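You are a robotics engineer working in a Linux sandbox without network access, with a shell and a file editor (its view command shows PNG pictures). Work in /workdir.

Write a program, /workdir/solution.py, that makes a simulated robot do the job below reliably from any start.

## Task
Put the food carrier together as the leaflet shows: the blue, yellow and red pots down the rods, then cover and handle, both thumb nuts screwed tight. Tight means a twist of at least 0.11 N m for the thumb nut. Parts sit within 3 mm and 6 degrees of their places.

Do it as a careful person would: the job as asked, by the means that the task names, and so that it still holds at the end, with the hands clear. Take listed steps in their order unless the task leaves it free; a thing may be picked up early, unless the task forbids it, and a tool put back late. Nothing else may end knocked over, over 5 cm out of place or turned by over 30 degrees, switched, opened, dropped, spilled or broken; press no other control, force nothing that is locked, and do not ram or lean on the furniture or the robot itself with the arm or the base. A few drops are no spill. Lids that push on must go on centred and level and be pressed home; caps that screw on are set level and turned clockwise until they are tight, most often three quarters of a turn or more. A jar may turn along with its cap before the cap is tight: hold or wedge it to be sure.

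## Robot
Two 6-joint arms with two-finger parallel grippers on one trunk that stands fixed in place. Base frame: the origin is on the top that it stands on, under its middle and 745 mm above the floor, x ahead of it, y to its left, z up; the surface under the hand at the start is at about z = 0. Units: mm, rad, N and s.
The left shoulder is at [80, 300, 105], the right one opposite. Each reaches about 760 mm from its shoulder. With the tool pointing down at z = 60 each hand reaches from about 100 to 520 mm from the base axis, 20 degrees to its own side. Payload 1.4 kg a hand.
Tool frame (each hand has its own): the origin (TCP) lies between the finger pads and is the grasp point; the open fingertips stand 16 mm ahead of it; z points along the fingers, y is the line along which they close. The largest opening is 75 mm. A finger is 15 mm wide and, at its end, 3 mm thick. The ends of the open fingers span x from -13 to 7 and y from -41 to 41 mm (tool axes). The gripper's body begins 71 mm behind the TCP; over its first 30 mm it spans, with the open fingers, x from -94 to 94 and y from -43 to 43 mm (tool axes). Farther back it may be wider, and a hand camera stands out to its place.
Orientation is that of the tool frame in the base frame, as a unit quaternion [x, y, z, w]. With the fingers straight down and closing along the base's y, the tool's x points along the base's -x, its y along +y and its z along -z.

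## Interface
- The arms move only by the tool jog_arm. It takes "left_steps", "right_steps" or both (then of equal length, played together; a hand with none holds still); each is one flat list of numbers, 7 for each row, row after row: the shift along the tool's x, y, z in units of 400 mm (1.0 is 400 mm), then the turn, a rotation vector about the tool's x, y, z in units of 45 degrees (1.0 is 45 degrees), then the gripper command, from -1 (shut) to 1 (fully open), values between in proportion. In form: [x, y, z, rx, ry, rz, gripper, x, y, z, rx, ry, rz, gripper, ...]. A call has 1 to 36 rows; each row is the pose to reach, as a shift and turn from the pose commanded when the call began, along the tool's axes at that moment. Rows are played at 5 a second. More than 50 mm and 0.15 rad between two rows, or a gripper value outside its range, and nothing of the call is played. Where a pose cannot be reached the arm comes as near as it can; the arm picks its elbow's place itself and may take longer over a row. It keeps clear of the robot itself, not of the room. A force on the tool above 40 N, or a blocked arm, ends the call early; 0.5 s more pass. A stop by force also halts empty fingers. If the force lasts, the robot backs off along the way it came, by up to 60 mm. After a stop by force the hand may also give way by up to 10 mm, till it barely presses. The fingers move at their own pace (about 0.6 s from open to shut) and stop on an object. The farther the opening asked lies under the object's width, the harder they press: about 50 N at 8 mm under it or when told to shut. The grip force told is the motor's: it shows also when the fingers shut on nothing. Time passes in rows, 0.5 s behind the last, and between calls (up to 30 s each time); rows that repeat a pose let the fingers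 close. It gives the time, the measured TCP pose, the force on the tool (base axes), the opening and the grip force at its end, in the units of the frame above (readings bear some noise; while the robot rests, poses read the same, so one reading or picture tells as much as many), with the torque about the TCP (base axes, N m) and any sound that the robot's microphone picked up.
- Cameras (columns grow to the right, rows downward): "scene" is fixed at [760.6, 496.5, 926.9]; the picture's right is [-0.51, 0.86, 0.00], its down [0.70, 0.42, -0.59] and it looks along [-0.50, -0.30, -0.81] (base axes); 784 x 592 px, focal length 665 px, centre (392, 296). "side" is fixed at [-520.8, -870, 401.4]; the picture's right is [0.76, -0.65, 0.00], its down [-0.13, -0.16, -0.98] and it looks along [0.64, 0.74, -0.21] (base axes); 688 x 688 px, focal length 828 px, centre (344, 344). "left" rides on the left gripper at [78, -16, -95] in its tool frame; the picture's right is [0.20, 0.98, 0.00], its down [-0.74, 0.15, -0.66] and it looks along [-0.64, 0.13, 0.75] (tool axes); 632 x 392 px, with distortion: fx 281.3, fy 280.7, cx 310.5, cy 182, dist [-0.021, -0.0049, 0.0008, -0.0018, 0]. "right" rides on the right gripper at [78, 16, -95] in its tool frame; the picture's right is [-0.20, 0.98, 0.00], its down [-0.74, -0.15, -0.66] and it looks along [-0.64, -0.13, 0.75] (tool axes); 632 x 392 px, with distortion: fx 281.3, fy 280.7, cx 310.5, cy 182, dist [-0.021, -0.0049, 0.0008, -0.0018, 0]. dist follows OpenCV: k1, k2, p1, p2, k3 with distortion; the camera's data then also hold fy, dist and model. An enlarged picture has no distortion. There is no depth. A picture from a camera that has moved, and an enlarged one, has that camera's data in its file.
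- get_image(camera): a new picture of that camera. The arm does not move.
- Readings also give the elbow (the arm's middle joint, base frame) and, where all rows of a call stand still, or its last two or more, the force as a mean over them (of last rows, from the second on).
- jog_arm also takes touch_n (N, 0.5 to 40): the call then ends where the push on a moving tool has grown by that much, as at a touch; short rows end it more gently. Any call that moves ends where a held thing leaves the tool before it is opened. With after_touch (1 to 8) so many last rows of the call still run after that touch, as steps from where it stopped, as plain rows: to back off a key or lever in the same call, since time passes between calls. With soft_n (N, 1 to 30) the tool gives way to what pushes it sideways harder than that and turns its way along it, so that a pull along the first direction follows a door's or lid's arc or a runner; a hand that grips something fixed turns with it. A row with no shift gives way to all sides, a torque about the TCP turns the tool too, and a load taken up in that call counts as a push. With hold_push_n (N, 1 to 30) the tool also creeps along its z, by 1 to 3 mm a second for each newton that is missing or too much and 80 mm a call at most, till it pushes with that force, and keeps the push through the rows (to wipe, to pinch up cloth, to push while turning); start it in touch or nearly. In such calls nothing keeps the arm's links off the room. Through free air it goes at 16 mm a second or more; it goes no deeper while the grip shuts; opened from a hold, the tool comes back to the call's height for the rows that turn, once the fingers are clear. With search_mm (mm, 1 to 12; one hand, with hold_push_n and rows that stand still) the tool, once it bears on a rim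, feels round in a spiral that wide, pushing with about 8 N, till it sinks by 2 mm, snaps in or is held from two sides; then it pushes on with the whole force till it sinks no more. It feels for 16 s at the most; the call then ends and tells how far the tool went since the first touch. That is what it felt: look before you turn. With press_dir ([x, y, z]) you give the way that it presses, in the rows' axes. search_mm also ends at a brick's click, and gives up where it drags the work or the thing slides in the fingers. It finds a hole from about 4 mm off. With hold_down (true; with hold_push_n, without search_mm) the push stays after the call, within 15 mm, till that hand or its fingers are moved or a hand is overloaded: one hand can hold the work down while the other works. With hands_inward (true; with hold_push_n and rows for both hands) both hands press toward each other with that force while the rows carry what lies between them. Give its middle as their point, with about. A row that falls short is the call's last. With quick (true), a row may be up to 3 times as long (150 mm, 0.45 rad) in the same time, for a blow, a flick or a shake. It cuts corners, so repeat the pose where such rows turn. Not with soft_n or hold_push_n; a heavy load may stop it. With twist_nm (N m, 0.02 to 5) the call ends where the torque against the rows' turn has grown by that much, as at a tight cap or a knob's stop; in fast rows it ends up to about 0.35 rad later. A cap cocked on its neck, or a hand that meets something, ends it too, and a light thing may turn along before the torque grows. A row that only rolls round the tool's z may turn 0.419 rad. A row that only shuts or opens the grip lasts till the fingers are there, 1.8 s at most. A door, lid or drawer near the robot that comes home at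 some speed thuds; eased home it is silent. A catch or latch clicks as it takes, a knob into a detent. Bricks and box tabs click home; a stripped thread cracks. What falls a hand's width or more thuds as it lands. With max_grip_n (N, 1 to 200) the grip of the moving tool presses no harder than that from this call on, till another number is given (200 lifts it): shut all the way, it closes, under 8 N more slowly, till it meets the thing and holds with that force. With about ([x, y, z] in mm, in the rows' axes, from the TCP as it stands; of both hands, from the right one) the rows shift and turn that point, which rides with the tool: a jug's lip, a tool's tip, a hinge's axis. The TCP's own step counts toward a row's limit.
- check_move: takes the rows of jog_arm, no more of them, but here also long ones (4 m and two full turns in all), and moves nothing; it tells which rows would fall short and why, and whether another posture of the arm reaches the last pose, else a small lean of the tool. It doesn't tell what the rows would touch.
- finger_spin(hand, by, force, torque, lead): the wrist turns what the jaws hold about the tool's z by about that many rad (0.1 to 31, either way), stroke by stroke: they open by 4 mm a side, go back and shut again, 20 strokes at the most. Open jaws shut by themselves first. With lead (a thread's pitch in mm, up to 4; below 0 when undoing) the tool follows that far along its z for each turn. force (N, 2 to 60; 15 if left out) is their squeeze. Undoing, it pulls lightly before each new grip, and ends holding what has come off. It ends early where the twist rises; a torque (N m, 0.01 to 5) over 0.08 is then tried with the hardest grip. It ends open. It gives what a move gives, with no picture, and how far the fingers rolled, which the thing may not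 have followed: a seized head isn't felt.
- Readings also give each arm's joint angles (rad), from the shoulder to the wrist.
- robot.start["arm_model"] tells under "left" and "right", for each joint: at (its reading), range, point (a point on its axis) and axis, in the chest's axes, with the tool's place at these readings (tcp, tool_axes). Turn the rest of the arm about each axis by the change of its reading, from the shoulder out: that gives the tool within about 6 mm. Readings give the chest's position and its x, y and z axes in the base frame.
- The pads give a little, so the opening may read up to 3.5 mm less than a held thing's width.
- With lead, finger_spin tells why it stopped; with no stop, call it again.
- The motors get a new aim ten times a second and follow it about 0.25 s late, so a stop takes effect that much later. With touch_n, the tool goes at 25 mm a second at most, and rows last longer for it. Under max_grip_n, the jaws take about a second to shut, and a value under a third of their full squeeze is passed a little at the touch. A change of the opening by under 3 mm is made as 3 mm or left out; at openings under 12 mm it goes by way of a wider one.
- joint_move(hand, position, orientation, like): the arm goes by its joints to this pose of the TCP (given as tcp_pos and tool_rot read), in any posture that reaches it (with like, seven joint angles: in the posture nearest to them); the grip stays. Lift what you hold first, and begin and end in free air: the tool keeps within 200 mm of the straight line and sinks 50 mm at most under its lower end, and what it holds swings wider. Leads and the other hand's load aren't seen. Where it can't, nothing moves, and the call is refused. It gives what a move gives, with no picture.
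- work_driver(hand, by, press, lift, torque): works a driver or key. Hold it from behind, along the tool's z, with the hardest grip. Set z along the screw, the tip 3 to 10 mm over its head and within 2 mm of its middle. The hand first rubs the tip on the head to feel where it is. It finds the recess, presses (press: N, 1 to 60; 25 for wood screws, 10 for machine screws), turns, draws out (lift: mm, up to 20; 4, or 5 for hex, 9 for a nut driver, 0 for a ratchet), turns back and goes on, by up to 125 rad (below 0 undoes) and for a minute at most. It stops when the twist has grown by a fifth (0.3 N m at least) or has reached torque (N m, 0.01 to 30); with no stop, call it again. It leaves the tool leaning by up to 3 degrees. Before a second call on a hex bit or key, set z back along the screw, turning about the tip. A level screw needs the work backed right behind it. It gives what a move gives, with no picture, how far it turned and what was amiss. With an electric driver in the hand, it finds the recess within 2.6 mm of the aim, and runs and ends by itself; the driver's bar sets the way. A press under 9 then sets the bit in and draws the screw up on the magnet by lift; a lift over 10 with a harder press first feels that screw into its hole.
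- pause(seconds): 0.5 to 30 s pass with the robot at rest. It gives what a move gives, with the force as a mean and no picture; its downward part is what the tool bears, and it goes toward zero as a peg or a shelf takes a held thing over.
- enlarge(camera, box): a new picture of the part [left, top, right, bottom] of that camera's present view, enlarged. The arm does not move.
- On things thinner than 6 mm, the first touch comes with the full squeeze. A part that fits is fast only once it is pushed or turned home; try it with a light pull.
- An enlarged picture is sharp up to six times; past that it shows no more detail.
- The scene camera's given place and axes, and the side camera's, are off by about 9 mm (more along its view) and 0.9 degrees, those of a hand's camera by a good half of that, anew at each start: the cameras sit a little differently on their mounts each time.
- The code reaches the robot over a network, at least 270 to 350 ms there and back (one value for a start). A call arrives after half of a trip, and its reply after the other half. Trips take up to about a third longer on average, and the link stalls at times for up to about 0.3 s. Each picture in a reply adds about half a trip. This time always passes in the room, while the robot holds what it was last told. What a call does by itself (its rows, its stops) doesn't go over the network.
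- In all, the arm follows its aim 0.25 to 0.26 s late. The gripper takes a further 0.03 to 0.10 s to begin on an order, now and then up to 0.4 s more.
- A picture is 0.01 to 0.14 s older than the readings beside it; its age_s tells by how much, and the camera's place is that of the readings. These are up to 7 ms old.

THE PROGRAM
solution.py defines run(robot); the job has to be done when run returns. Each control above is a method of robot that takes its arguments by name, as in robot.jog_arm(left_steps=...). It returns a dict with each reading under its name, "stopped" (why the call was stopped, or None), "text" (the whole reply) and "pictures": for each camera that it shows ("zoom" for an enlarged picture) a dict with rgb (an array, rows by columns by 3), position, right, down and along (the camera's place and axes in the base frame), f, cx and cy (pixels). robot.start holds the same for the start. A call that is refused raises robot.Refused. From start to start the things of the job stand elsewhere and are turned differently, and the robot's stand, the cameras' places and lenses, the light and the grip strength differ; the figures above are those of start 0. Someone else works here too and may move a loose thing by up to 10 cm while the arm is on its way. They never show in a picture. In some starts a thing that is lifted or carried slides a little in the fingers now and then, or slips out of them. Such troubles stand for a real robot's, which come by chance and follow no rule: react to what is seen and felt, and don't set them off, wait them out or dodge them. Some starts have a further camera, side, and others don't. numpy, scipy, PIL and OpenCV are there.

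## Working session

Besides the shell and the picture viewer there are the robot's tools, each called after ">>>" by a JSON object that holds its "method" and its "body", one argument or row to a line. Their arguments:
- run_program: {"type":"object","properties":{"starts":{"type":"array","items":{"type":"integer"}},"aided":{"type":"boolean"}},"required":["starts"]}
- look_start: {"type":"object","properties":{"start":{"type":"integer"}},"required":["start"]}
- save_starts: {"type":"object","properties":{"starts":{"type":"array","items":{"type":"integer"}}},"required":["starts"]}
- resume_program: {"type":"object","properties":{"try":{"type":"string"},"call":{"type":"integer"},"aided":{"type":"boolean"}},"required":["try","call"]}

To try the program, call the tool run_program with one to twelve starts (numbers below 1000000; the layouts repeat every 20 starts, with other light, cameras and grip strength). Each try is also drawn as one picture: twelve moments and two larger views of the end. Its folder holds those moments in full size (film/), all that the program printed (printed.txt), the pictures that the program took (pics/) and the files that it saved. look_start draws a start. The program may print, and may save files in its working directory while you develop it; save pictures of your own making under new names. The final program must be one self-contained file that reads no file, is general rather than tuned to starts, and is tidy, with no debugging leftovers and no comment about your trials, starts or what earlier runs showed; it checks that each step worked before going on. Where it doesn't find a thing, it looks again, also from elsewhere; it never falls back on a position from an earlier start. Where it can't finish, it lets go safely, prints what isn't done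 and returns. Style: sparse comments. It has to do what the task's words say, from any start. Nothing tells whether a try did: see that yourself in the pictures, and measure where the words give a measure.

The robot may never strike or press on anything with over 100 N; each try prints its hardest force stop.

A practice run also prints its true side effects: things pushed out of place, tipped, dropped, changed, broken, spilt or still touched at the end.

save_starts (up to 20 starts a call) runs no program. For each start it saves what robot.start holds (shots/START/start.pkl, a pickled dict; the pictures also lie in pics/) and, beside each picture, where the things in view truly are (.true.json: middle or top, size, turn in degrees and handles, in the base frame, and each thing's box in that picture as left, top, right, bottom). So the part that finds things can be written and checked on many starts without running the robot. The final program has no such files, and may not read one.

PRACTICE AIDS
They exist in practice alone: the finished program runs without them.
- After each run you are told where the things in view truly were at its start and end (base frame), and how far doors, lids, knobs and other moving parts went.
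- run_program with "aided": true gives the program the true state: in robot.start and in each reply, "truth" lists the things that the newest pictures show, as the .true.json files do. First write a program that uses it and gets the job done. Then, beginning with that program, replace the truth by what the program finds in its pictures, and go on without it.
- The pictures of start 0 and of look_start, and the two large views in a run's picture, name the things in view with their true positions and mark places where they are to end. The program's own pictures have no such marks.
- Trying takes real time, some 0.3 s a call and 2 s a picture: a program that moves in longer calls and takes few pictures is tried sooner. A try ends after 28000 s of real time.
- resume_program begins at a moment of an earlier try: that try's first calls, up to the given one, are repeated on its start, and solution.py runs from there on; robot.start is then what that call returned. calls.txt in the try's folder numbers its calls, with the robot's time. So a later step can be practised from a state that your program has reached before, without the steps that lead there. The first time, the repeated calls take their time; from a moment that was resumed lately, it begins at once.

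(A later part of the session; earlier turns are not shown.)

```bash
cd /workdir && cat src/a_base.py src/b_see.py
```

```text
import contextlib
import functools
import itertools
import math

import cv2
import numpy as np
from scipy import ndimage
from scipy.linalg import block_diag
from scipy.spatial import ConvexHull
from scipy.spatial.distance import cdist
from scipy.spatial.transform import Rotation

UP = np.array([0.0, 0.0, 1.0])
SIDE = {"left": 1, "right": -1}
OTHER = {"left": "right", "right": "left"}
JOINT_LOW = np.array([-2.583, -1.535, 0.035, -1.535, -1.535, -2.059])
JOINT_HIGH = np.array([2.583, 2.059, 3.054, 1.535, 1.535, 2.059])


# ---------------------------------------------------------------- geometry

def turn(v):
    return cv2.Rodrigues(np.asarray(v, float))[0]


def rotvec(R):
    return Rotation.from_matrix(R).as_rotvec()


def rx(a):
    c, s = math.cos(a), math.sin(a)
    return np.array([[1, 0, 0], [0, c, -s], [0, s, c]])


def ry(a):
    c, s = math.cos(a), math.sin(a)
    return np.array([[c, 0, s], [0, 1, 0], [-s, 0, c]])


def rz(a):
    c, s = math.cos(a), math.sin(a)
    return np.array([[c, -s, 0], [s, c, 0], [0, 0, 1]])


def pose(p=(0, 0, 0), R=None):
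    T = np.eye(4)
    T[:3, 3] = p
    if R is not None:
        T[:3, :3] = R
    return T


def inv(T):
    return pose(-T[:3, :3].T @ T[:3, 3], T[:3, :3].T)


def at(T, p):
    return np.asarray(p, float) @ T[:3, :3].T + T[:3, 3]


def shifted(T, d):
    return pose(T[:3, 3] + d, T[:3, :3])


def turned(T, v, about):
    R = turn(v)
    return pose(about + R @ (T[:3, 3] - about), R @ T[:3, :3])


def blend(A, B, t):
    R = A[:3, :3] @ turn(t * rotvec(A[:3, :3].T @ B[:3, :3]))
    return pose(A[:3, 3] + t * (B[:3, 3] - A[:3, 3]), R)


def gap(A, B):
    return norm(A[:3, 3] - B[:3, 3]), norm(rotvec(A[:3, :3].T @ B[:3, :3]))


def carry(r):
    """Turns a small shift and turn about a point into the same motion about the point r beyond it."""
    M = np.eye(6)
    M[:3, 3:] = np.cross(r, np.eye(3))
    return M


def norm(v):
    return float(np.linalg.norm(v))


def unit(v):
    return np.asarray(v, float) / norm(v)


def wrap(a, period=2 * math.pi):
    return (a + period / 2) % period - period / 2


def degrees(*span):
    return np.radians(np.arange(*span))


def yaw_of(T):
    return math.atan2(T[1, 0], T[0, 0])


def tilt_of(T):
    return math.acos(max(-1.0, min(1.0, T[2, 2])))


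# -------------------------------------------------------------- kinematics
# Joints: base yaw, shoulder, elbow, wrist pitch, wrist yaw, roll; the same signs for both arms.

def links(hand, q):
    frames = [pose([60, 300 * SIDE[hand], 105], rz(q[0]))]
    for offset, R in (([20, 0, 0], ry(q[1])), ([0, 0, 264], ry(q[2])), ([-60, 0, 245], ry(q[3])),
                      ([0, 0, 74.1], rx(q[4])), ([0, 0, 0], rz(q[5])), ([44, 0, 166.25], None)):
        frames.append(frames[-1] @ pose(offset, R))
    return frames


def forward(hand, q):
    return links(hand, q)[-1]


def inverse(hand, T):
    """Joint angles for a tool pose, regardless of their limits; None beyond the arm's length."""
    w = at(T, [-44, 0, -166.25]) - [60, 300 * SIDE[hand], 105]
    q0 = math.atan2(w[1], w[0])
    M = rz(-q0) @ T[:3, :3]
    q4 = -math.asin(max(-1.0, min(1.0, M[1, 2])))
    pitch = math.atan2(M[0, 2], M[2, 2]) % (2 * math.pi)
    q5 = math.atan2(M[1, 0], M[1, 1])
    r = math.hypot(w[0], w[1]) - 20 - 74.1 * math.sin(pitch)
    h = w[2] - 74.1 * math.cos(pitch)
    fore = math.hypot(60, 245)
    c = (r * r + h * h - 264 ** 2 - fore ** 2) / (2 * 264 * fore)
    if abs(c) > 1:
        return None
    bend = math.acos(c)
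    q1 = math.atan2(r, h) - math.atan2(fore * math.sin(bend), 264 + fore * c)
    q2 = bend + math.atan2(60, 245)
    return np.array([q0, q1, q2, wrap(pitch - q1 - q2), q4, q5])


def slack(q):
    """How far a posture is from the nearest joint limit or from a stretched elbow."""
    if q is None:
        return -1.0
    return float(min((q - JOINT_LOW).min(), (JOINT_HIGH - q).min(), q[2] - 0.55))


# ------------------------------------------------------------------ vision
# Parts are found by fitting the outlines of their models to colour edges.

ANY, DARK, LIGHT, GREY = range(4)
NEAR, FAR = -1, 1
GOOD = 0.6


def hull(points, grow=0.0):
    planes = np.unique(ConvexHull(np.asarray(points, float)).equations.round(5), axis=0)
    planes[:, 3] -= grow
    return planes


def drum(x, r, z0, z1, sides=12):
    a = np.arange(sides) * 2 * math.pi / sides
    return [(x + r * math.cos(t), r * math.sin(t), z) for t in a for z in (z0, z1)]


def brick(xs, ys, zs):
    return [(x, y, z) for x in xs for y in ys for z in zs]


class Shape:
    """A model: outline samples, solids that hide things, upright posts to steer clear of, balls that fill it."""

    def __init__(self, posts=(), balls=(), rough=0.0):
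        # Columns: centre, tangent, inward, tube radius, weight, look of the inner side, only on which side.
        self.rows = np.zeros((0, 13))
        self.rough = rough
        # If it is round but for its lugs, how far out they begin.
        self.lugs = math.inf
        self.solids = []
        self.posts = np.array(posts, float)
        self.balls = np.array(balls, float)
        # The ways it can lie on a top, upright first: its pose there and the turns that look different.
        self.rests = [(np.eye(4), degrees(0, 180, 5))]

    @property
    def size(self):
        return norm(np.ptp(self.rows[:, :3], axis=0))

    def add(self, centres, tangents, inward, radius, weight, look, only=0):
        n = len(centres)
        cols = [centres, np.broadcast_to(tangents, (n, 3)), np.broadcast_to(inward, (n, 3)),
                np.tile([radius, weight, look, only], (n, 1))]
        self.rows = np.vstack([self.rows, np.hstack(cols)])

    def ring(self, x, z, r, n, weight=1.0, look=ANY, tube=0.0, facing=0.0, span=math.pi, only=0):
        a = facing + span * ((np.arange(n) + 0.5) * 2 / n - 1)
        out = np.c_[np.cos(a), np.sin(a), 0 * a]
        for radius in ((tube, -tube) if tube and not only else (tube,)):
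            self.add([x, 0, z] + r * out, np.cross(UP, out), -out, radius, weight, look, only)

    def line(self, a, b, n, weight=1.0, look=ANY, tube=0.0, inward=(0, 0, 0)):
        a, b = np.array(a, float), np.array(b, float)
        centres = a + np.outer((np.arange(n) + 0.5) / n, b - a)
        for radius in ((tube, -tube) if tube else (0.0,)):
            self.add(centres, unit(b - a), inward, radius, weight, look)

    def solid(self, points, grow=-0.4):
        self.solids.append(hull(points, grow))

    def blocks(self, T):
        return [(T, planes) for planes in self.solids]

    def outline(self, eye):
        """Points, tangents and inward directions of the outline as seen from eye (own frame), and which are in sight."""
        c, t, inward, radius = self.rows[:, :3], self.rows[:, 3:6], self.rows[:, 6:9], self.rows[:, 9:10]
        v = eye - c
        v -= t * (v * t).sum(1, keepdims=True)
        d = np.linalg.norm(v, axis=1, keepdims=True) + 1e-9
        v /= d
        s = np.minimum(np.abs(radius) / d, 1.0)
        side = np.cross(t, v) * np.sign(radius)
        P = c + np.abs(radius) * (side * np.sqrt(1 - s * s) + v * s)
        seen = self.rows[:, 12] * ((eye - P) * inward).sum(1) >= 0
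        return P, t, np.where(radius != 0, -side, inward), seen & ~hidden(P, eye, self.blocks(np.eye(4)))


def spread(xy, z, tilt, yaw):
    return np.diag(np.square([xy, xy, z, tilt, tilt, yaw]))


def nudge(T, d):
    return pose(T[:3, 3] + d[:3], turn(d[3:]) @ T[:3, :3])


def drift(T, start):
    return np.r_[T[:3, 3] - start[:3, 3], rotvec(T[:3, :3] @ start[:3, :3].T)]


def camera_pose(pic):
    u, _, vt = np.linalg.svd(np.c_[pic["right"], pic["down"], pic["along"]])
    return pose(pic["position"], u @ vt)


def colour_planes(rgb, blur):
    r, g, b = cv2.split(cv2.GaussianBlur(rgb.astype(np.float32), (0, 0), blur))
    return cv2.merge([(r + g + b) / 3, 1.1 * (r - b), 1.1 * (g - (r + b) / 2)])


def sample(image, uv):
    uv = uv.astype(np.float32)
    return cv2.remap(image, uv[..., 0], uv[..., 1], cv2.INTER_LINEAR, borderMode=cv2.BORDER_REPLICATE)


class Lens:
    """A pinhole camera at pose T."""

    def __init__(self, pic):
        self.T = camera_pose(pic)
        self.f = np.array([pic["f"], pic.get("fy", pic["f"])], float)
        self.c = np.array([pic["cx"], pic["cy"]], float) - 0.5
        self.size = np.array(np.shape(pic["rgb"])[1::-1])

    def project(self, X):
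        x = at(inv(self.T), X)
        z = np.maximum(x[..., 2:], 1.0)
        return x[..., :2] / z * self.f + self.c, z[..., 0]

    def shows(self, X, border=3):
        uv, depth = self.project(X)
        return (depth > 20) & (uv > border).all(-1) & (uv < self.size - 1 - border).all(-1)


class View(Lens):
    """An undistorted picture; blocks are convex solids that hide things in it."""

    def __init__(self, pic):
        super().__init__(pic)
        self.blocks = []
        self.rgb = np.asarray(pic["rgb"])
        self.image = colour_planes(self.rgb, 0.8)
        self.grain = float(np.median(np.linalg.norm(self.image[::4, 2:] - self.image[::4, :-2], axis=-1))) / 2


def hidden(X, eye, blocks):
    out = np.zeros(len(X), bool)
    for T, planes in blocks:
        back = inv(T)
        start = at(back, X) @ planes[:, :3].T + planes[:, 3]
        end = planes[:, :3] @ at(back, eye) + planes[:, 3]
        t = start / np.where(start == end, 1e-9, start - end)
        enter = np.where(start > 0, np.where(end > 0, 2.0, t), 0.0).max(1)
        leave = np.where((start <= 0) & (end > 0), t, 1.0).min(1)
        out |= enter < leave
    return out


class Trace:
    """The visible outline of a shape at pose T in a view, and the edges found across it."""

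    def __init__(self, view, shape, T):
        self.view, self.shape, self.T = view, shape, T
        eye = view.T[:3, 3]
        rows = shape.rows
        P, t, inward, keep = shape.outline(at(inv(T), eye))
        X, R = at(T, P), T[:3, :3]
        uv, depth = view.project(X)
        along = view.project(X + 0.1 * t @ R.T)[0] - uv
        length = np.linalg.norm(along, axis=1) + 1e-9
        along /= length[:, None]
        normal = np.c_[along[:, 1], -along[:, 0]]
        normal[((view.project(X + 0.1 * inward @ R.T)[0] - uv) * normal).sum(1) > 0] *= -1
        scale = view.f[0] / depth
        squash = np.minimum(length / (0.1 * scale), 1.0)
        keep &= squash > 0.2
        whole = rows[keep, 10].sum()
        keep &= view.shows(X)
        keep[keep] = ~hidden(X[keep], eye, view.blocks)
        self.share = rows[keep, 10].sum() / (whole + 1e-9)
        lug = np.abs(rows[:, 0]) > shape.lugs
        keep &= ~lug | (rows[keep & lug, 10].sum() > 15)
        self.lug = lug[keep]
        self.P, self.uv, self.along, self.normal = P[keep], uv[keep], along[keep], normal[keep]
        self.scale = scale[keep]
        self.weight = rows[keep, 10] * squash[keep]
        self.look = rows[keep, 11]
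        self.match = np.zeros(len(self.P))

    def response(self, grad, level, grain):
        """Edge strength from the colour change going outward, by the look that the inner side should have."""
        look = self.look.reshape((-1,) + (1,) * (grad.ndim - 2))
        size = np.sqrt(np.maximum((grad * grad).sum(-1) - 2.5 * grain * grain, 0))
        light = grad[..., 0]
        warmer = grad[..., 1] - light * level[..., 1] / (level[..., 0] + 5)
        size = np.select([look == DARK, look == LIGHT, look == GREY],
                         [np.where(light > 0, size, 0.25 * size), np.where(light < 0, size, 0.25 * size),
                          np.where(warmer > 0, size, 0.5 * size)], size)
        return size / (level[..., 0] + 25)

    def find_edges(self, reach):
        """Keeps the strongest few edges within reach (mm) of every sample."""
        reach = max(3.0, reach * np.median(self.scale))
        stride = max(1.0, reach / 36)
        across = stride * np.arange(-int(reach / stride) - 2, int(reach / stride) + 3)
        uv = self.uv[:, None] + across[None, :, None] * self.normal[:, None]
        profile = sum(sample(self.view.image, uv + k * self.along[:, None]) for k in (-1.5, 0, 1.5)) / 3
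        s = self.response((profile[:, 2:] - profile[:, :-2]) / 2, profile[:, 1:-1], self.view.grain)
        a, b, c = s[:, :-2], s[:, 1:-1], s[:, 2:]
        peak = np.where((b > a) & (b >= c), b, 0.0)
        offset = across[2:-2] + stride * np.clip(0.5 * (a - c) / np.minimum(a - 2 * b + c, -1e-9), -0.5, 0.5)
        best = np.argsort(-peak, axis=1)[:, :4]
        self.offset = np.take_along_axis(offset, best, 1)
        strength = np.take_along_axis(peak, best, 1)
        self.strength = strength ** 2 / (strength ** 2 + 0.025 ** 2) * np.sqrt(strength / (strength[:, :1] + 1e-9))

    def terms(self, blur):
        """Residuals (px), weights and gradients by the pose, edges being assigned within blur (mm)."""
        view = self.view
        X = at(self.T, self.P)
        uv, depth = view.project(X)
        miss = ((uv - self.uv) * self.normal).sum(1)[:, None] - self.offset
        sigma = np.hypot(math.hypot(blur, self.shape.rough) * self.scale, 0.7)
        p = self.strength * np.exp(-0.5 * (miss / sigma[:, None]) ** 2)
        total = p.sum(1) + 1e-9
        self.match = total / (total + 0.15)
        a = np.c_[self.normal * view.f, -(self.normal * (uv - view.c)).sum(1)] / depth[:, None] @ view.T[:3, :3].T
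        noise = np.hypot(0.25 * self.scale, 0.8)
        return (p * miss).sum(1) / total, self.weight * self.match / noise ** 2, np.c_[a, np.cross(X - self.T[:3, 3], a)]

    def matched(self, which=slice(None)):
        return float((self.weight * self.match)[which].sum() / (self.weight[which].sum() + 2.0))

    def quality(self):
        return min(self.matched(), self.matched(self.lug) + 0.15 if self.lug.any() else 1)

    def whole(self):
        """Whether enough is in sight to tell the turn about the shape's axis."""
        return self.shape.lugs == math.inf or self.lug.any()

    def worth(self):
        return self.quality() + 0.04 * self.whole() - 0.003 * self.surprise ** 2

    def shifts(self, reach, count):
        """The few shifts (px), up to reach, at which the outline matches the picture best."""
        step = max(1.0, reach / 22, 0.5 * np.median(self.scale))
        level = cv2.GaussianBlur(self.view.image, (0, 0), 0.6 * step)
        n = int(reach / step) + 1
        grid = step * np.stack(np.meshgrid(*[np.arange(-n, n + 1)] * 2), -1)
        uv = self.uv[:, None] + grid.reshape(1, -1, 2)
        y, x, base = (sample(im, uv) for im in (*np.gradient(level, axis=(0, 1)), level))
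        across = self.response(x * self.normal[:, :1, None] + y * self.normal[:, 1:, None], base, 0.0)
        askew = np.linalg.norm(x * self.along[:, :1, None] + y * self.along[:, 1:, None], axis=-1)
        s = np.maximum(across - 1.5 * askew / (base[..., 0] + 25), 0) * (0.5 + 0.5 * step)
        return [grid[k] for k in peaks((self.weight @ (s / (s + 0.04))).reshape(grid.shape[:2]), count)]


def peaks(score, count, apart=5):
    found = np.argwhere(score == ndimage.maximum_filter(score, apart))
    return [tuple(k) for k in found[np.argsort(-score[tuple(found.T)])][:count]]


def fit(view, shape, T, prior, cov, reach):
    """Moves the shape from T onto edges up to reach (mm) away, under a Gaussian prior; returns the last trace."""
    info = np.linalg.inv(cov)
    for r in [reach] + [r for r in (6.0, 3.0, 1.5) if r < reach * 0.7] + [0.8]:
        trace = Trace(view, shape, T)
        trace.cov, trace.surprise = cov, 0.0
        if len(trace.P) < 12:
            break
        trace.find_edges(1.5 * r)
        for blur in r * np.array([0.6, 0.5, 0.42, 0.35, 0.3, 0.25, 0.25]):
            miss, w, J = trace.terms(blur)
            w = w / (1 + blur * blur)
            H = info + J.T @ (J * w[:, None])
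            trace.T = T = nudge(T, -np.linalg.solve(H, info @ drift(T, prior) + J.T @ (w * miss)))
        d = drift(T, prior)
        trace.cov, trace.surprise = np.linalg.inv(H), math.sqrt(d @ info @ d)
    return trace


def respun(trace, prior, cov):
    """Tries a round shape at other turns about its axis if its lugs do not match."""
    axis = trace.T[:3, 2]
    span = min(3 * math.sqrt(axis @ cov[3:, 3:] @ axis), math.pi / 2)
    if trace.shape.lugs == math.inf or span < 0.04 or trace.matched(~trace.lug) < GOOD or trace.matched(trace.lug) > GOOD:
        return trace
    others = [fit(trace.view, trace.shape, trace.T @ pose(R=rz(a)), prior, cov, 4.0)
              for a in np.linspace(-span, span, 2 + int(span / 0.05))]
    return max([trace] + [t for t in others if t.matched(t.lug) > GOOD], key=Trace.worth)


def lock(view, shape, T, cov):
    """The best fit of a shape that is expected at T with that covariance."""
    first = Trace(view, shape, T)
    if len(first.P) < 12:
        return fit(view, shape, T, T, cov, 1.0)
    middle = at(T, first.P).mean(0)
    lever = view.T[:3, :2].T @ carry(middle - T[:3, 3])[:3]
    sideways = lever @ cov @ lever.T
    wander = 3 * math.sqrt(np.linalg.eigvalsh(sideways)[-1])
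    twist = 2.5 * math.sqrt(np.linalg.eigvalsh(cov[3:, 3:])[-1]) * np.linalg.norm(np.ptp(first.P, axis=0)) / 2
    scale = np.median(first.scale)
    steps, reach = [np.zeros(6)], min(wander + twist, 8.0)
    if wander > 2.5:
        steps = [cov @ lever.T @ np.linalg.solve(sideways, shift / scale) for shift in first.shifts(wander * scale, 3)]
        reach = np.clip(twist, 2.5, 8.0)
    fits = [fit(view, shape, nudge(T, d), T, cov, max(reach, 1.5)) for d in steps]
    if twist > 4 and max(t.matched() for t in fits) < 0.72:
        steps = np.random.default_rng(0).multivariate_normal(np.zeros(6), 1.5 * cov, 12)
        fits += [fit(view, shape, nudge(T, d), T, cov, 5.0) for d in steps]
    return respun(max(fits, key=lambda t: t.matched() - 0.003 * t.surprise ** 2), T, cov)


def candidates(view, shape, rest, yaws, middle, extent, count):
    """Likely poses of a shape that lies as in rest, turned by one of the yaws, within extent (x, y) of a point."""
    eye, step = view.T[:3, 3], float(np.clip(max(extent) / 150, shape.size / 105, max(2.0, shape.size / 105)))
    half, plane, stamps = int(0.5 * shape.size / step) + 12, None, []
    for yaw in yaws:
        T = pose(middle, rz(yaw)) @ rest
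        P, t, _, keep = shape.outline(at(inv(T), eye))
        X = at(T, np.stack([P[keep], P[keep] + 0.1 * t[keep]]))
        weight = shape.rows[keep, 10]
        if plane is None:
            level = np.abs(X[1, :, 2] - X[0, :, 2]) < 0.07
            plane = np.median(np.repeat(X[0, :, 2], np.round(10 * weight * level).astype(int)))
        on_plane = (eye + (X - eye) * (plane - eye[2]) / (X[..., 2:] - eye[2]) - middle)[..., :2]
        cells = np.round(on_plane[0] / step + half).astype(int)
        weight = weight * (np.abs(X[0, :, 2] - plane) < 4.5 * (eye[2] - plane) / max(extent)) * (np.abs(cells - half) <= half).all(1)
        angle = 2 * np.arctan2(*(on_plane[1] - on_plane[0]).T[::-1])
        stamps.append(np.zeros((2 * half + 1, 2 * half + 1, 2), np.float32))
        np.add.at(stamps[-1], tuple(np.clip(cells, 0, 2 * half).T[::-1]), (weight * [np.cos(angle), np.sin(angle)]).T / (weight.sum() + 1))
    xs, ys = (c + step * np.arange(-half - int(e / step), half + int(e / step) + 1) for c, e in zip(middle, extent))
    X = np.stack(np.broadcast_arrays(xs[None], ys[:, None], plane), -1)
    uv, depth = view.project(X)
    seen = view.shows(X)
    if not seen.any():
        return []
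    flat = sample(colour_planes(view.rgb, max(0.6, 0.35 * step * view.f[0] / np.median(depth[seen]))), uv)
    gy, gx = np.gradient(flat, axis=(0, 1))
    power = (gx * gx + gy * gy).sum(-1) + (0.035 * (flat[..., 0] + 25)) ** 2
    field = np.dstack([seen * g.sum(-1) / power for g in (gy * gy - gx * gx, -2 * gx * gy)]).astype(np.float32)
    field = cv2.GaussianBlur(field, (0, 0), max(0.7, 1.0 / step))
    scores = np.array([cv2.matchTemplate(field, stamp, cv2.TM_CCORR) for stamp in stamps])
    best = scores.argmax(0)
    return [pose([xs[j + half], ys[i + half], middle[2]], rz(yaws[best[i, j]])) @ rest
            for i, j in peaks(scores.max(0), count, int(22 / step))]


def colour(trace, points):
    """The median colour of those points of a fitted shape that are in sight; black if there are too few."""
    view, X = trace.view, at(trace.T, points)
    X = X[view.shows(X) & ~hidden(X, view.T[:3, 3], trace.shape.blocks(trace.T) + view.blocks)]
    return np.median(sample(view.rgb, view.project(X)[0][None])[0], 0) + 3.0 if len(X) > 2 else np.ones(3)
```

```bash
cd /workdir && cat src/c_parts.py src/d_belief.py
```

```text
# ------------------------------------------------------------ part models
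# Each in its own frame: z up from its underside, x along the line of the two rods.

PITCH = 72.0
ROD_TOP = 153.0
THREAD_LEAD = 1.0
TRAY_FLOOR = 5.0
TRAY_RIM = 12.0
TRAY_HALF = np.array([145.0, 155.0])


def add_lugs(s, z0, z1):
    s.lugs = 62.0
    for k, facing in ((1, 0.0), (-1, math.pi)):
        x = k * PITCH
        s.ring(x, z1, 8.5, 18, 1.0, GREY, facing=facing, span=2.3)
        s.ring(x, z1, 3.9, 12)
        s.ring(x, z0, 8.5, 14, 0.4, facing=facing, span=2.3)
        s.line((x, 0, z0), (x, 0, z1), 4, 0.5, tube=8.5)
        s.solid(drum(x, 8.5, z0, z1))


def round_posts(radius, top, lug_top):
    return [(0, 0, top, radius)] + [(k * PITCH, 0, lug_top, 8.5) for k in (1, -1)]


def round_balls(z, r, lug_z):
    return ([(x, y, z, r) for x, y, _ in drum(0, 61 - r, 0, 0, 10)[::2] + [(0, 0, 0)]]
            + [(k * PITCH, 0, lug_z, 10) for k in (1, -1)])


def pot_shape():
    s = Shape(round_posts(61, 43, 39.3), round_balls(21, 25, 33))
    s.ring(0, 42.0, 59.27, 90, 0.8, DARK, tube=0.98)
    s.line((0, 0, 6), (0, 0, 38), 10, 0.6, tube=59.95)
    s.ring(0, 4.6, 59.95, 70, 0.4)
    add_lugs(s, 27.3, 39.3)
    s.solid(drum(0, 60, 4.2, 40.6, 24))
    return s


def cover_shape():
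    s = Shape(round_posts(61, 9, 14.1) + [(0, 0, 29, 12)], round_balls(10, 16, 10))
    s.ring(0, 9.0, 60.25, 100, 1.0, LIGHT)
    add_lugs(s, 6.1, 14.1)
    s.line((0, 0, 17), (0, 0, 26), 4, 1.0, DARK, tube=11.7)
    s.ring(0, 26.3, 9.1, 24, 1.0, DARK, tube=2.6, only=FAR)
    s.ring(0, 16.0, 11.7, 20, 0.3, DARK)
    s.ring(0, 9.0, 8.6, 16, 0.5, DARK)
    s.solid(drum(0, 60, 4, 9, 24))
    s.solid(drum(0, 11.5, 16, 26.3, 16) + drum(0, 9, 28, 29, 16))
    s.solid(drum(0, 8.6, 8, 18))
    for k in (1, -1):
        s.solid(brick((k * 56, k * 64), (-5, 5), (6, 13)), 0.5)
    return s


def handle_shape():
    posts = [(k * 33.5, y, 54, 2.5) for k in (1, -1) for y in (-9, -4.5, 0, 4.5, 9)]
    posts += [(x, 0, 54, 8.5) for x in (-24, -12, 0, 12, 24)] + [(x, 0, 4, 11.8) for x in (-72, -60, -46, 46, 60, 72)]
    s = Shape(posts, [(x, 0, 6, 13) for x in (-72, -54, -36, 36, 54, 72)] + [(x, 0, 40, 18) for x in (-25, 0, 25)])
    for k, facing in ((1, 0.0), (-1, math.pi)):
        x, outer, inner = k * PITCH, k * 34.7, k * 32.2
        s.ring(x, 4, 11.8, 16, 1.0, GREY, facing=facing, span=math.pi / 2)
        s.ring(x, 0, 11.8, 16, 0.3, facing=facing, span=math.pi / 2)
        s.ring(x, 4, 3.85, 12)
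        for j in (1, -1):
            s.line((outer, j * 11, 4), (x, j * 11, 4), 10, 1.0, GREY, inward=(0, -j, 0))
            for side in (outer, inner):
                s.line((side, j * 11, 4), (side, j * 11, 54), 12, 0.5)
        for side in (outer, inner):
            s.line((side, -11, 54), (side, 11, 54), 8, 0.7)
        s.solid(brick((inner, outer), (-11, 11), (0, 54)))
        s.solid(brick((inner,), (-11, 11), (0, 4)) + drum(x, 11.3, 0, 4))
    s.line((-30, 0, 45.2), (30, 0, 45.2), 18, 1.0, tube=8.2)
    s.solid([(z, y, 45.2 + x) for x, y, z in drum(0, 8.2, -33, 33)])
    s.rests.append((pose([0, 27, 11.4], rx(math.pi / 2)), degrees(0, 360, 5)))
    return s


def frame_shape():
    s = Shape(round_posts(58, 6, 6) + [(k * PITCH, 0, ROD_TOP, 3) for k in (1, -1)])
    for facing in (math.pi / 2, -math.pi / 2):
        s.ring(0, 6, 57.95, 45, 1.0, GREY, facing=facing, span=1.4)
        s.ring(0, 0, 57.95, 45, 0.25, facing=facing, span=1.4)
    for k in (1, -1):
        x = k * PITCH
        for j in (1, -1):
            s.line((k * 58, j * 9, 5.5), (k * 81, j * 9, 5.5), 7, 1.0, GREY, inward=(0, -j, 0))
        s.line((k * 81, -9, 5.5), (k * 81, 9, 5.5), 6, 1.0, GREY, inward=(-k, 0, 0))
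        s.line((x, 0, 8), (x, 0, 138), 34, 0.6, tube=2.92)
        s.line((x, 0, 138), (x, 0, 151), 7, 1.5, tube=2.84)
        s.ring(x, ROD_TOP, 2.0, 10, 1.2)
        s.solid(drum(x, 2.6, 4, 151, 8) + drum(x, 1.7, 152, 152.7, 8), -0.2)
    s.solid(drum(0, 58, 0, 6, 24))
    s.solid(brick((-81, 81), (-9, 9), (0, 5.5)))
    return s


def nut_shape():
    s = Shape([(0, 0, 16, 13)], [(0, 0, 9, 14)], 0.3)
    s.ring(0, 16, 3.2, 12, 2.5, DARK)
    for z, inward in ((16, -1), (5, 1)):
        s.ring(0, z + inward, 12.0, 30, tube=1.0)
        s.ring(0, z, 12.2, 24, only=NEAR)
    s.line((0, 0, 6), (0, 0, 15), 6, tube=13.1)
    for z in (0, 5):
        s.ring(0, z, 7.5, 20, 2.5, only=NEAR)
    s.ring(0, 0, 4.1, 12)
    s.line((0, 0, 0.5), (0, 0, 4.5), 3, tube=7.5)
    s.solid(drum(0, 13.1, 6, 15, 24) + drum(0, 12.2, 5, 16, 24), -0.2)
    s.solid(drum(0, 7.5, 0, 6, 16), -0.25)
    s.rests = [(np.eye(4), [0.0]), (pose([-10.5, 0, 13], ry(math.pi / 2)), degrees(0, 360, 10)),
               (pose([0, 0, 16], ry(math.pi)), [0.0])]
    return s


def tray_shape():
    s = Shape()
    for k, (out, along) in enumerate([TRAY_HALF, TRAY_HALF[::-1]] * 2):
        R = rz(k * math.pi / 2)
        s.line(R @ [out, 20 - along, 7], R @ [out, along - 20, 7], 40, 1.0, LIGHT, inward=-R[:, 0])
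    s.rests = [(np.eye(4), degrees(0, 180, 2))]
    return s


POT, COVER, HANDLE, FRAME = pot_shape(), cover_shape(), handle_shape(), frame_shape()
NUT, TRAY = nut_shape(), tray_shape()


def joined(parts):
    """The frame and the parts that sit on it as one shape."""
    s = Shape(FRAME.posts, rough=0.5)
    for part in parts:
        s.rows = np.vstack([s.rows, part.shape.rows + part.seat * np.eye(13)[2]])
        s.solids += [planes - np.outer(planes[:, 2], [0, 0, 0, part.seat]) for planes in part.shape.solids]
        s.lugs = min(s.lugs, part.shape.lugs)
    return s


def fingertip_shape(opening):
    """The open fingers as the hand's own camera sees them, in the tool frame."""
    back = ((12, 2.85), (5, 4.1), (-3, 5.55), (-10, 6.8), (-15, 8.4), (-20, 10.55), (-26, 13.1))
    far = ((12, -7.3), (5, -13.6), (0, -17.7), (-10, -24.5), (-22, -32.9))
    s = Shape()
    for k in (1, -1):
        y = k * opening / 2
        for (z0, t0), (z1, t1) in zip(back, back[1:]):
            s.line((7.25, y + k * t0, z0), (7.25, y + k * t1, z1), 5, 1.0, DARK, inward=(0, -k, 0))
        for (z0, x0), (z1, x1) in zip(far, far[1:]):
            s.line((x0, y, z0), (x1, y, z1), 6, 1.0, DARK, inward=(0, k, 0))
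        s.line((7, y + k * 0.5, 15.3), (7, y + k * 2, 15.3), 3, 3.0, DARK, inward=(0, 0, -1))
        s.solid([(x, y + k * t, z) for z, end, thick in ((12, -3, 1.5), (0, -12, 3.5), (-26, -30, 9))
                 for x in (end, 4.5) for t in (0.6, thick)], -0.5)
    return s


# Sections of a finger: z, x of its far edge, thickness. Its near edge is at x = 8.
FINGER = np.array([(16, -6, 2.5), (0, -22, 5.5), (-12, -35, 8), (-25, -50, 13), (-50, -90, 21), (-62, -97, 24)])


@functools.lru_cache(maxsize=None)
def hand_solids(side, opening):
    fingers = [[(x, k * (opening / 2 + y), z) for z, far, thick in part for x in (far, 8) for y in (0, thick)]
               for k in (1, -1) for part in (FINGER[:3], FINGER[2:])]
    body = [brick((-94, 10), (-45, 45), (-100, -60)), drum(-44, 36, -200, -100)]
    camera = [brick((10, 92), (-16 * side - 12, -16 * side + 12), (-116, -92))]
    return [hull(points, 1.0) for points in fingers + body + camera]


@functools.lru_cache(maxsize=None)
def hand_balls(side, opening):
    balls = []
    for z in (14.5, 11, 6, 0, -7, -15, -24, -34, -45, -55):
        far, thick = (np.interp(-z, -FINGER[:, 0], FINGER[:, k]) for k in (1, 2))
        r = thick / 2
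        for x in np.linspace(far + r, 8 - r, 4):
            balls += [(x, k * (opening / 2 + r), z, r) for k in (1, -1)]
    balls += [(-44 + x, y, -84, 20) for x, y, _ in drum(0, 32, 0, 0, 10)[::2]]
    balls += [(-44, 0, -120, 40), (-44, 0, -166, 45)]
    balls += [(x, -16 * side * x / 80, -102, r) for x, r in ((20, 16), (42, 16), (62, 16), (80, 22))]
    return np.array(balls, float)


# Balls along the upper arm, the forearm and the wrist, each with the index of its link.
LINK_BALLS = ([(1, (0, 0, z), 45) for z in range(0, 265, 44)]
              + [(2, (-60, 0, z), 42) for z in range(45, 246, 40)] + [(3, (0, 0, 40), 42)])
LINK_SOLIDS = [(1, hull(drum(0, 42, -30, 295))), (2, hull(drum(-60, 40, 10, 275))), (3, hull(drum(0, 42, 0, 105)))]


# -------------------------------------------------------------- estimation

class Belief:
    """One Gaussian over the errors of both arms, of the cameras and of the places of all parts."""

    def __init__(self):
        self.P = np.zeros((0, 0))
        self.members = []

    def enrol(self, member, cov):
        member.slot = slice(len(self.P), len(self.P) + len(cov))
        self.P = block_diag(self.P, cov)
        self.members.append(member)

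    def relate(self, node, camera):
        """A node's pose, its derivative as the camera sees it, and its covariance in a picture."""
        (T, J), (C, K) = node.locate(), camera.locate()
        ray = T[:3, 3] - C[:3, 3]
        H = J - carry(ray) @ K
        scatter = spread(0.12, 0.12, node.blur, node.blur / 2)
        scatter[:3, :3] += node.blur ** 2 * np.outer(ray, ray)
        return T, H, H @ self.P @ H.T + scatter

    def update(self, node, camera, trace):
        T, H, cov = self.relate(node, camera)
        C = camera.T
        gain = self.P @ H.T @ np.linalg.inv(cov)
        self.P += gain @ (trace.cov - cov) @ gain.T
        self.P = (self.P + self.P.T) / 2
        step = gain @ drift(trace.T, T)
        wanted = H @ step
        for _ in range(2):
            for member in self.members:
                member.absorb(step[member.slot])
            step = gain @ (wanted - drift(C @ inv(camera.T) @ node.T, T))


def both(T):
    return np.kron(np.eye(2), T[:3, :3])


class Node:
    """A frame whose pose in its parent (None: the base frame) is uncertain."""

    blur = 0.004

    def __init__(self, belief, parent, local, cov):
        self.belief, self.parent, self.local = belief, parent, local
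        belief.enrol(self, cov)

    @property
    def T(self):
        return self.parent.T @ self.local if self.parent else self.local

    def anchor(self):
        return self.parent.locate() if self.parent else (np.eye(4), np.zeros((6, len(self.belief.P))))

    def locate(self):
        """The pose and its derivative by the belief's state."""
        A, J = self.anchor()
        T = A @ self.local
        J = carry(T[:3, 3] - A[:3, 3]) @ J
        J[:, self.slot] = both(A)
        return T, J

    def absorb(self, d):
        self.local = nudge(self.local, d)

    def attach(self, parent):
        T, J = self.locate()
        self.parent = parent
        A, K = self.anchor()
        change = np.eye(len(self.belief.P))
        change[self.slot] = both(A).T @ (J - carry(T[:3, 3] - A[:3, 3]) @ K)
        self.belief.P = change @ self.belief.P @ change.T
        self.local = inv(A) @ T

    def loosen(self, cov):
        R = both(self.anchor()[0])
        self.belief.P[self.slot, self.slot] += R.T @ cov @ R

    def restart(self, parent, local, cov):
        self.parent, self.local = parent, local
        self.belief.P[self.slot] = self.belief.P[:, self.slot] = 0
        self.belief.P[self.slot, self.slot] = cov


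class Part(Node):
    """A part with its weight (N) and its place in the frame: a height, and for a nut the rod's end (1 or -1)."""

    def __init__(self, belief, name, shape, weight, seat, end=0):
        super().__init__(belief, None, pose([360, 150, 0]), np.eye(6))
        self.name, self.shape, self.weight, self.seat, self.end = name, shape, weight, seat, end
        self.blur = 0.8 / shape.size
        self.floor = 0.0 if shape is FRAME else TRAY_FLOOR
        self.known = self.fallen = False
        self.tint = 0.0


# -------------------------------------------------------------------- arms

AXES = (2, 1, 1, 1, 0, 2)
FRICTION = np.radians([0.22, 0.52, 0.5, 0.65, 0.55, 0.42])
BACKLASH = np.radians([0.15, 0.03, 0.01, 0.03, 0.08, 0.03])
STIFFNESS = np.array([80, 80, 80, 10, 10, 10]) * 1000.0
OFFSET = np.radians([0.25, 0.3, 0.4, 1.8, 1.3, 1.8])
WANDER = np.radians([0.06, 0.08, 0.06, 0.1, 0.1, 0.1])
FULL_OPENING = 75.0


class Trouble(Exception):
    """A step did not work out."""


class Arm:
    """An arm and, as a node, its tool. Postures are joint readings without the backlash."""

    blur = Node.blur

    def __init__(self, robot, belief, hand):
        self.robot, self.belief, self.hand = robot, belief, hand
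        self.seat = pose([60, 300 * SIDE[hand], 0])
        self.base = Node(belief, None, self.seat @ pose(R=ry(-0.015)), spread(6, 3, 0.004, 0.003))
        self.errors = np.r_[0, 0.01, np.zeros(10)]
        belief.enrol(self, np.diag(np.r_[OFFSET, WANDER] ** 2))
        self.command = self.pose_in(robot.start)
        self.reading = inverse(hand, self.command)
        self.side, self.sag, self.friction = np.zeros(6), np.zeros(6), FRICTION
        self.q = self.reading.copy()
        self.opening = self.grip = min(robot.start[hand + "_finger_gap"], FULL_OPENING)
        self.load = None
        self.lens = Lens(robot.start["pictures"][hand])
        self.mount = inv(self.command) @ self.lens.T
        slop = both(self.mount) @ spread(3.5, 7, 0.007, 0.007) @ both(self.mount).T
        self.camera = Node(belief, self, self.mount, slop)

    def pose_in(self, reply):
        return pose(reply[self.hand + "_tcp_pos"], Rotation.from_quat(reply[self.hand + "_tool_rot"]).as_matrix())

    def frames(self, q):
        lift = self.base.local @ inv(self.seat)
        return [lift @ T for T in links(self.hand, q + self.errors[:6] + self.errors[6:])]

    def tool(self, q):
        return self.frames(q)[-1]

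    def solve(self, T):
        q = inverse(self.hand, self.seat @ inv(self.base.local) @ T)
        return None if q is None else q - self.errors[:6] - self.errors[6:]

    def jacobian(self, q, point):
        frames = self.frames(q)
        axes = np.array([T[:3, k] for T, k in zip(frames, AXES)])
        return np.hstack([np.cross(axes, [point - T[:3, 3] for T in frames[:6]]), axes]).T

    @property
    def T(self):
        return self.tool(self.q)

    def locate(self):
        T, (B, J) = self.T, self.base.locate()
        J = carry(T[:3, 3] - B[:3, 3]) @ J
        J[:, self.slot] = np.tile(self.jacobian(self.q, T[:3, 3]), 2)
        return T, J

    def absorb(self, d):
        self.errors = self.errors + d

    def follow(self, reading):
        self.side = np.clip(self.side + (reading - self.reading) / BACKLASH, -1, 1)
        self.reading = reading
        q = reading - BACKLASH * self.side
        keep = math.exp(-norm(q - self.q) / 0.6)
        self.q = q
        P, wander = self.belief.P, slice(self.slot.start + 6, self.slot.stop)
        self.errors[6:] *= keep
        P[wander] *= keep
        P[:, wander] *= keep
        P[wander, wander] += np.diag(WANDER ** 2) * (1 - keep * keep)

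    def loosen(self):
        wander = slice(self.slot.start + 6, self.slot.stop)
        self.belief.P[wander, wander] += np.diag((2 * WANDER) ** 2)

    def slip(self):
        """How far the load may have slid between the pads."""
        M = carry(self.load.T[:3, 3] - self.T[:3, 3]) @ both(self.T)
        return M @ np.diag(np.square([3, 1.2, 3, 0.035, 0.08, 0.035])) @ M.T

    def hear(self, reply):
        self.follow(inverse(self.hand, self.pose_in(reply)))
        self.opening = reply[self.hand + "_finger_gap"]
        self.reply = reply

    def droop(self, q):
        """What has to be added to a command for the soft joints to rest at q."""
        if not self.load:
            return self.sag
        centre = at(self.tool(q) @ self.load.local, self.load.shape.balls[:, :3].mean(0))
        return self.sag + self.load.weight * self.jacobian(q, centre)[2] / STIFFNESS

    def lead(self, q):
        """How far each joint trails a moving command; the shoulder trails more the farther the arm reaches."""
        reach = norm((forward(self.hand, q) - self.seat)[:2, 3])
        return self.friction + [0, 2.2e-5 * (reach - 320), 0, 0, 0, 0]

    def send(self, commands, grip=None):
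        """Sets the grip if one is given, then plays a row for each posture, and more where they lie too far apart."""
        poses = [self.command]
        if grip is not None:
            self.grip = grip
            poses *= 3
        for q in commands:
            A, B = poses[-1], forward(self.hand, np.clip(q, JOINT_LOW, JOINT_HIGH))
            n = 1 + int(max(gap(A, B)[0] / 46, gap(A, B)[1] / 0.14))
            poses += [blend(A, B, (k + 1) / n) for k in range(n)]
        for k in range(1, len(poses), 36):
            rows = []
            for T in poses[k:k + 36]:
                step = inv(self.command) @ T
                rows += [*step[:3, 3] / 400, *rotvec(step[:3, :3]) / (math.pi / 4), 2 * self.grip / FULL_OPENING - 1]
            try:
                reply = self.robot.jog_arm(**{self.hand + "_steps": [float(x) for x in rows]})
            except self.robot.Refused as refusal:
                raise Trouble(f"a move was refused: {refusal}") from None
            self.command = T
            if reply["stopped"] or "out of reach" in reply["text"]:
                self.hear(reply)
                self.command = self.pose_in(reply) if reply["stopped"] else forward(self.hand, self.reading + self.droop(self.q))
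                raise Trouble(f"the {self.hand} arm was {reply['stopped'] or 'out of reach'}")
        return reply

    def play(self, path, free=True, grip=None):
        """Moves through postures, leading each joint by its friction; a free move also teaches sag and friction."""
        commands, last, sense, side = [], self.q, np.zeros(6), self.side
        for q in path:
            sense = np.clip(sense + (q - last) / 0.002, -1, 1)
            side = np.where(np.abs(sense) > 0.5, np.sign(sense), side)
            commands.append(q + self.droop(q) + self.lead(q) * sense + BACKLASH * side)
            last = q
        reply = self.send(commands + [commands[-1], commands[-1] - 0.7 * self.lead(last) * sense], grip)
        turned_back = np.ptp([self.q] + list(path), axis=0) > np.abs(last - self.q) + 0.01
        self.side = np.where(turned_back, side, self.side)
        self.reading = np.where(turned_back, inverse(self.hand, self.pose_in(reply)), self.reading)
        self.hear(reply)
        if free:
            short = np.clip(last - self.q, -0.02, 0.02) * (np.abs(sense) > 0.9)
            beyond = last - self.q - np.clip(last - self.q, -1.5 * self.lead(last), 1.5 * self.lead(last))
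            self.sag = np.clip(self.sag + 0.25 * short + 0.5 * beyond, -0.06, 0.06)
            self.friction = np.clip(self.friction + 0.12 * short * sense, 0.4 * FRICTION, 2.2 * FRICTION)

    def pace(self, corners, step):
        """Rows along a polyline of postures, at most step (mm) apart, easing in and out."""
        corners = np.array(corners)
        tools = [forward(self.hand, q) for q in corners]
        lengths = [max(gap(A, B)[0], 330 * gap(A, B)[1], 350 * np.abs(p - q).max(), 1e-6)
                   for A, B, p, q in zip(tools, tools[1:], corners, corners[1:])]
        marks = np.r_[0, np.cumsum(lengths)]
        n = math.ceil(marks[-1] / step) + (2 if marks[-1] > 6 else 1)
        speed = np.minimum(1, np.minimum(np.arange(1, n + 1) / 2, np.arange(n, 0, -1) / 3))
        along = marks[-1] * np.cumsum(speed) / speed.sum()
        return list(np.stack([np.interp(along, marks, column) for column in corners.T], 1))

    def sweep(self, A, B):
        """Postures along the straight line between two tool poses."""
        n = math.ceil(max(gap(A, B)[0] / 12, gap(A, B)[1] / 0.08, 1))
        postures = [self.solve(blend(A, B, (k + 1) / n)) for k in range(n)]
        if min(map(slack, postures)) < 0:
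            raise Trouble(f"the {self.hand} arm cannot reach")
        return postures

    def glide(self, T, step=20.0, free=True, grip=None):
        self.play(self.pace([self.q] + self.sweep(self.T, T), step), free, grip)

    def settle(self, T, within, tries=4):
        for _ in range(tries):
            shift, angle = gap(self.T, T)
            if shift + 60 * angle < within:
                break
            self.glide(T, 10.0)

        self.hear(self.send([], opening))

    def blocks(self, q, opening):
        frames = self.frames(q)
        return ([(frames[-1], planes) for planes in hand_solids(SIDE[self.hand], round(opening))]
                + [(frames[k], planes) for k, planes in LINK_SOLIDS])

    def balls(self, q, opening):
        """Balls (centre, radius) that fill the hand, and those that fill the links."""
        frames, hand = self.frames(q), hand_balls(SIDE[self.hand], round(opening))
        return placed(frames[-1], hand), np.array([(*at(frames[k], p), r) for k, p, r in LINK_BALLS])


def placed(T, balls):
    return np.c_[at(T, balls[:, :3]), balls[:, 3]]
```

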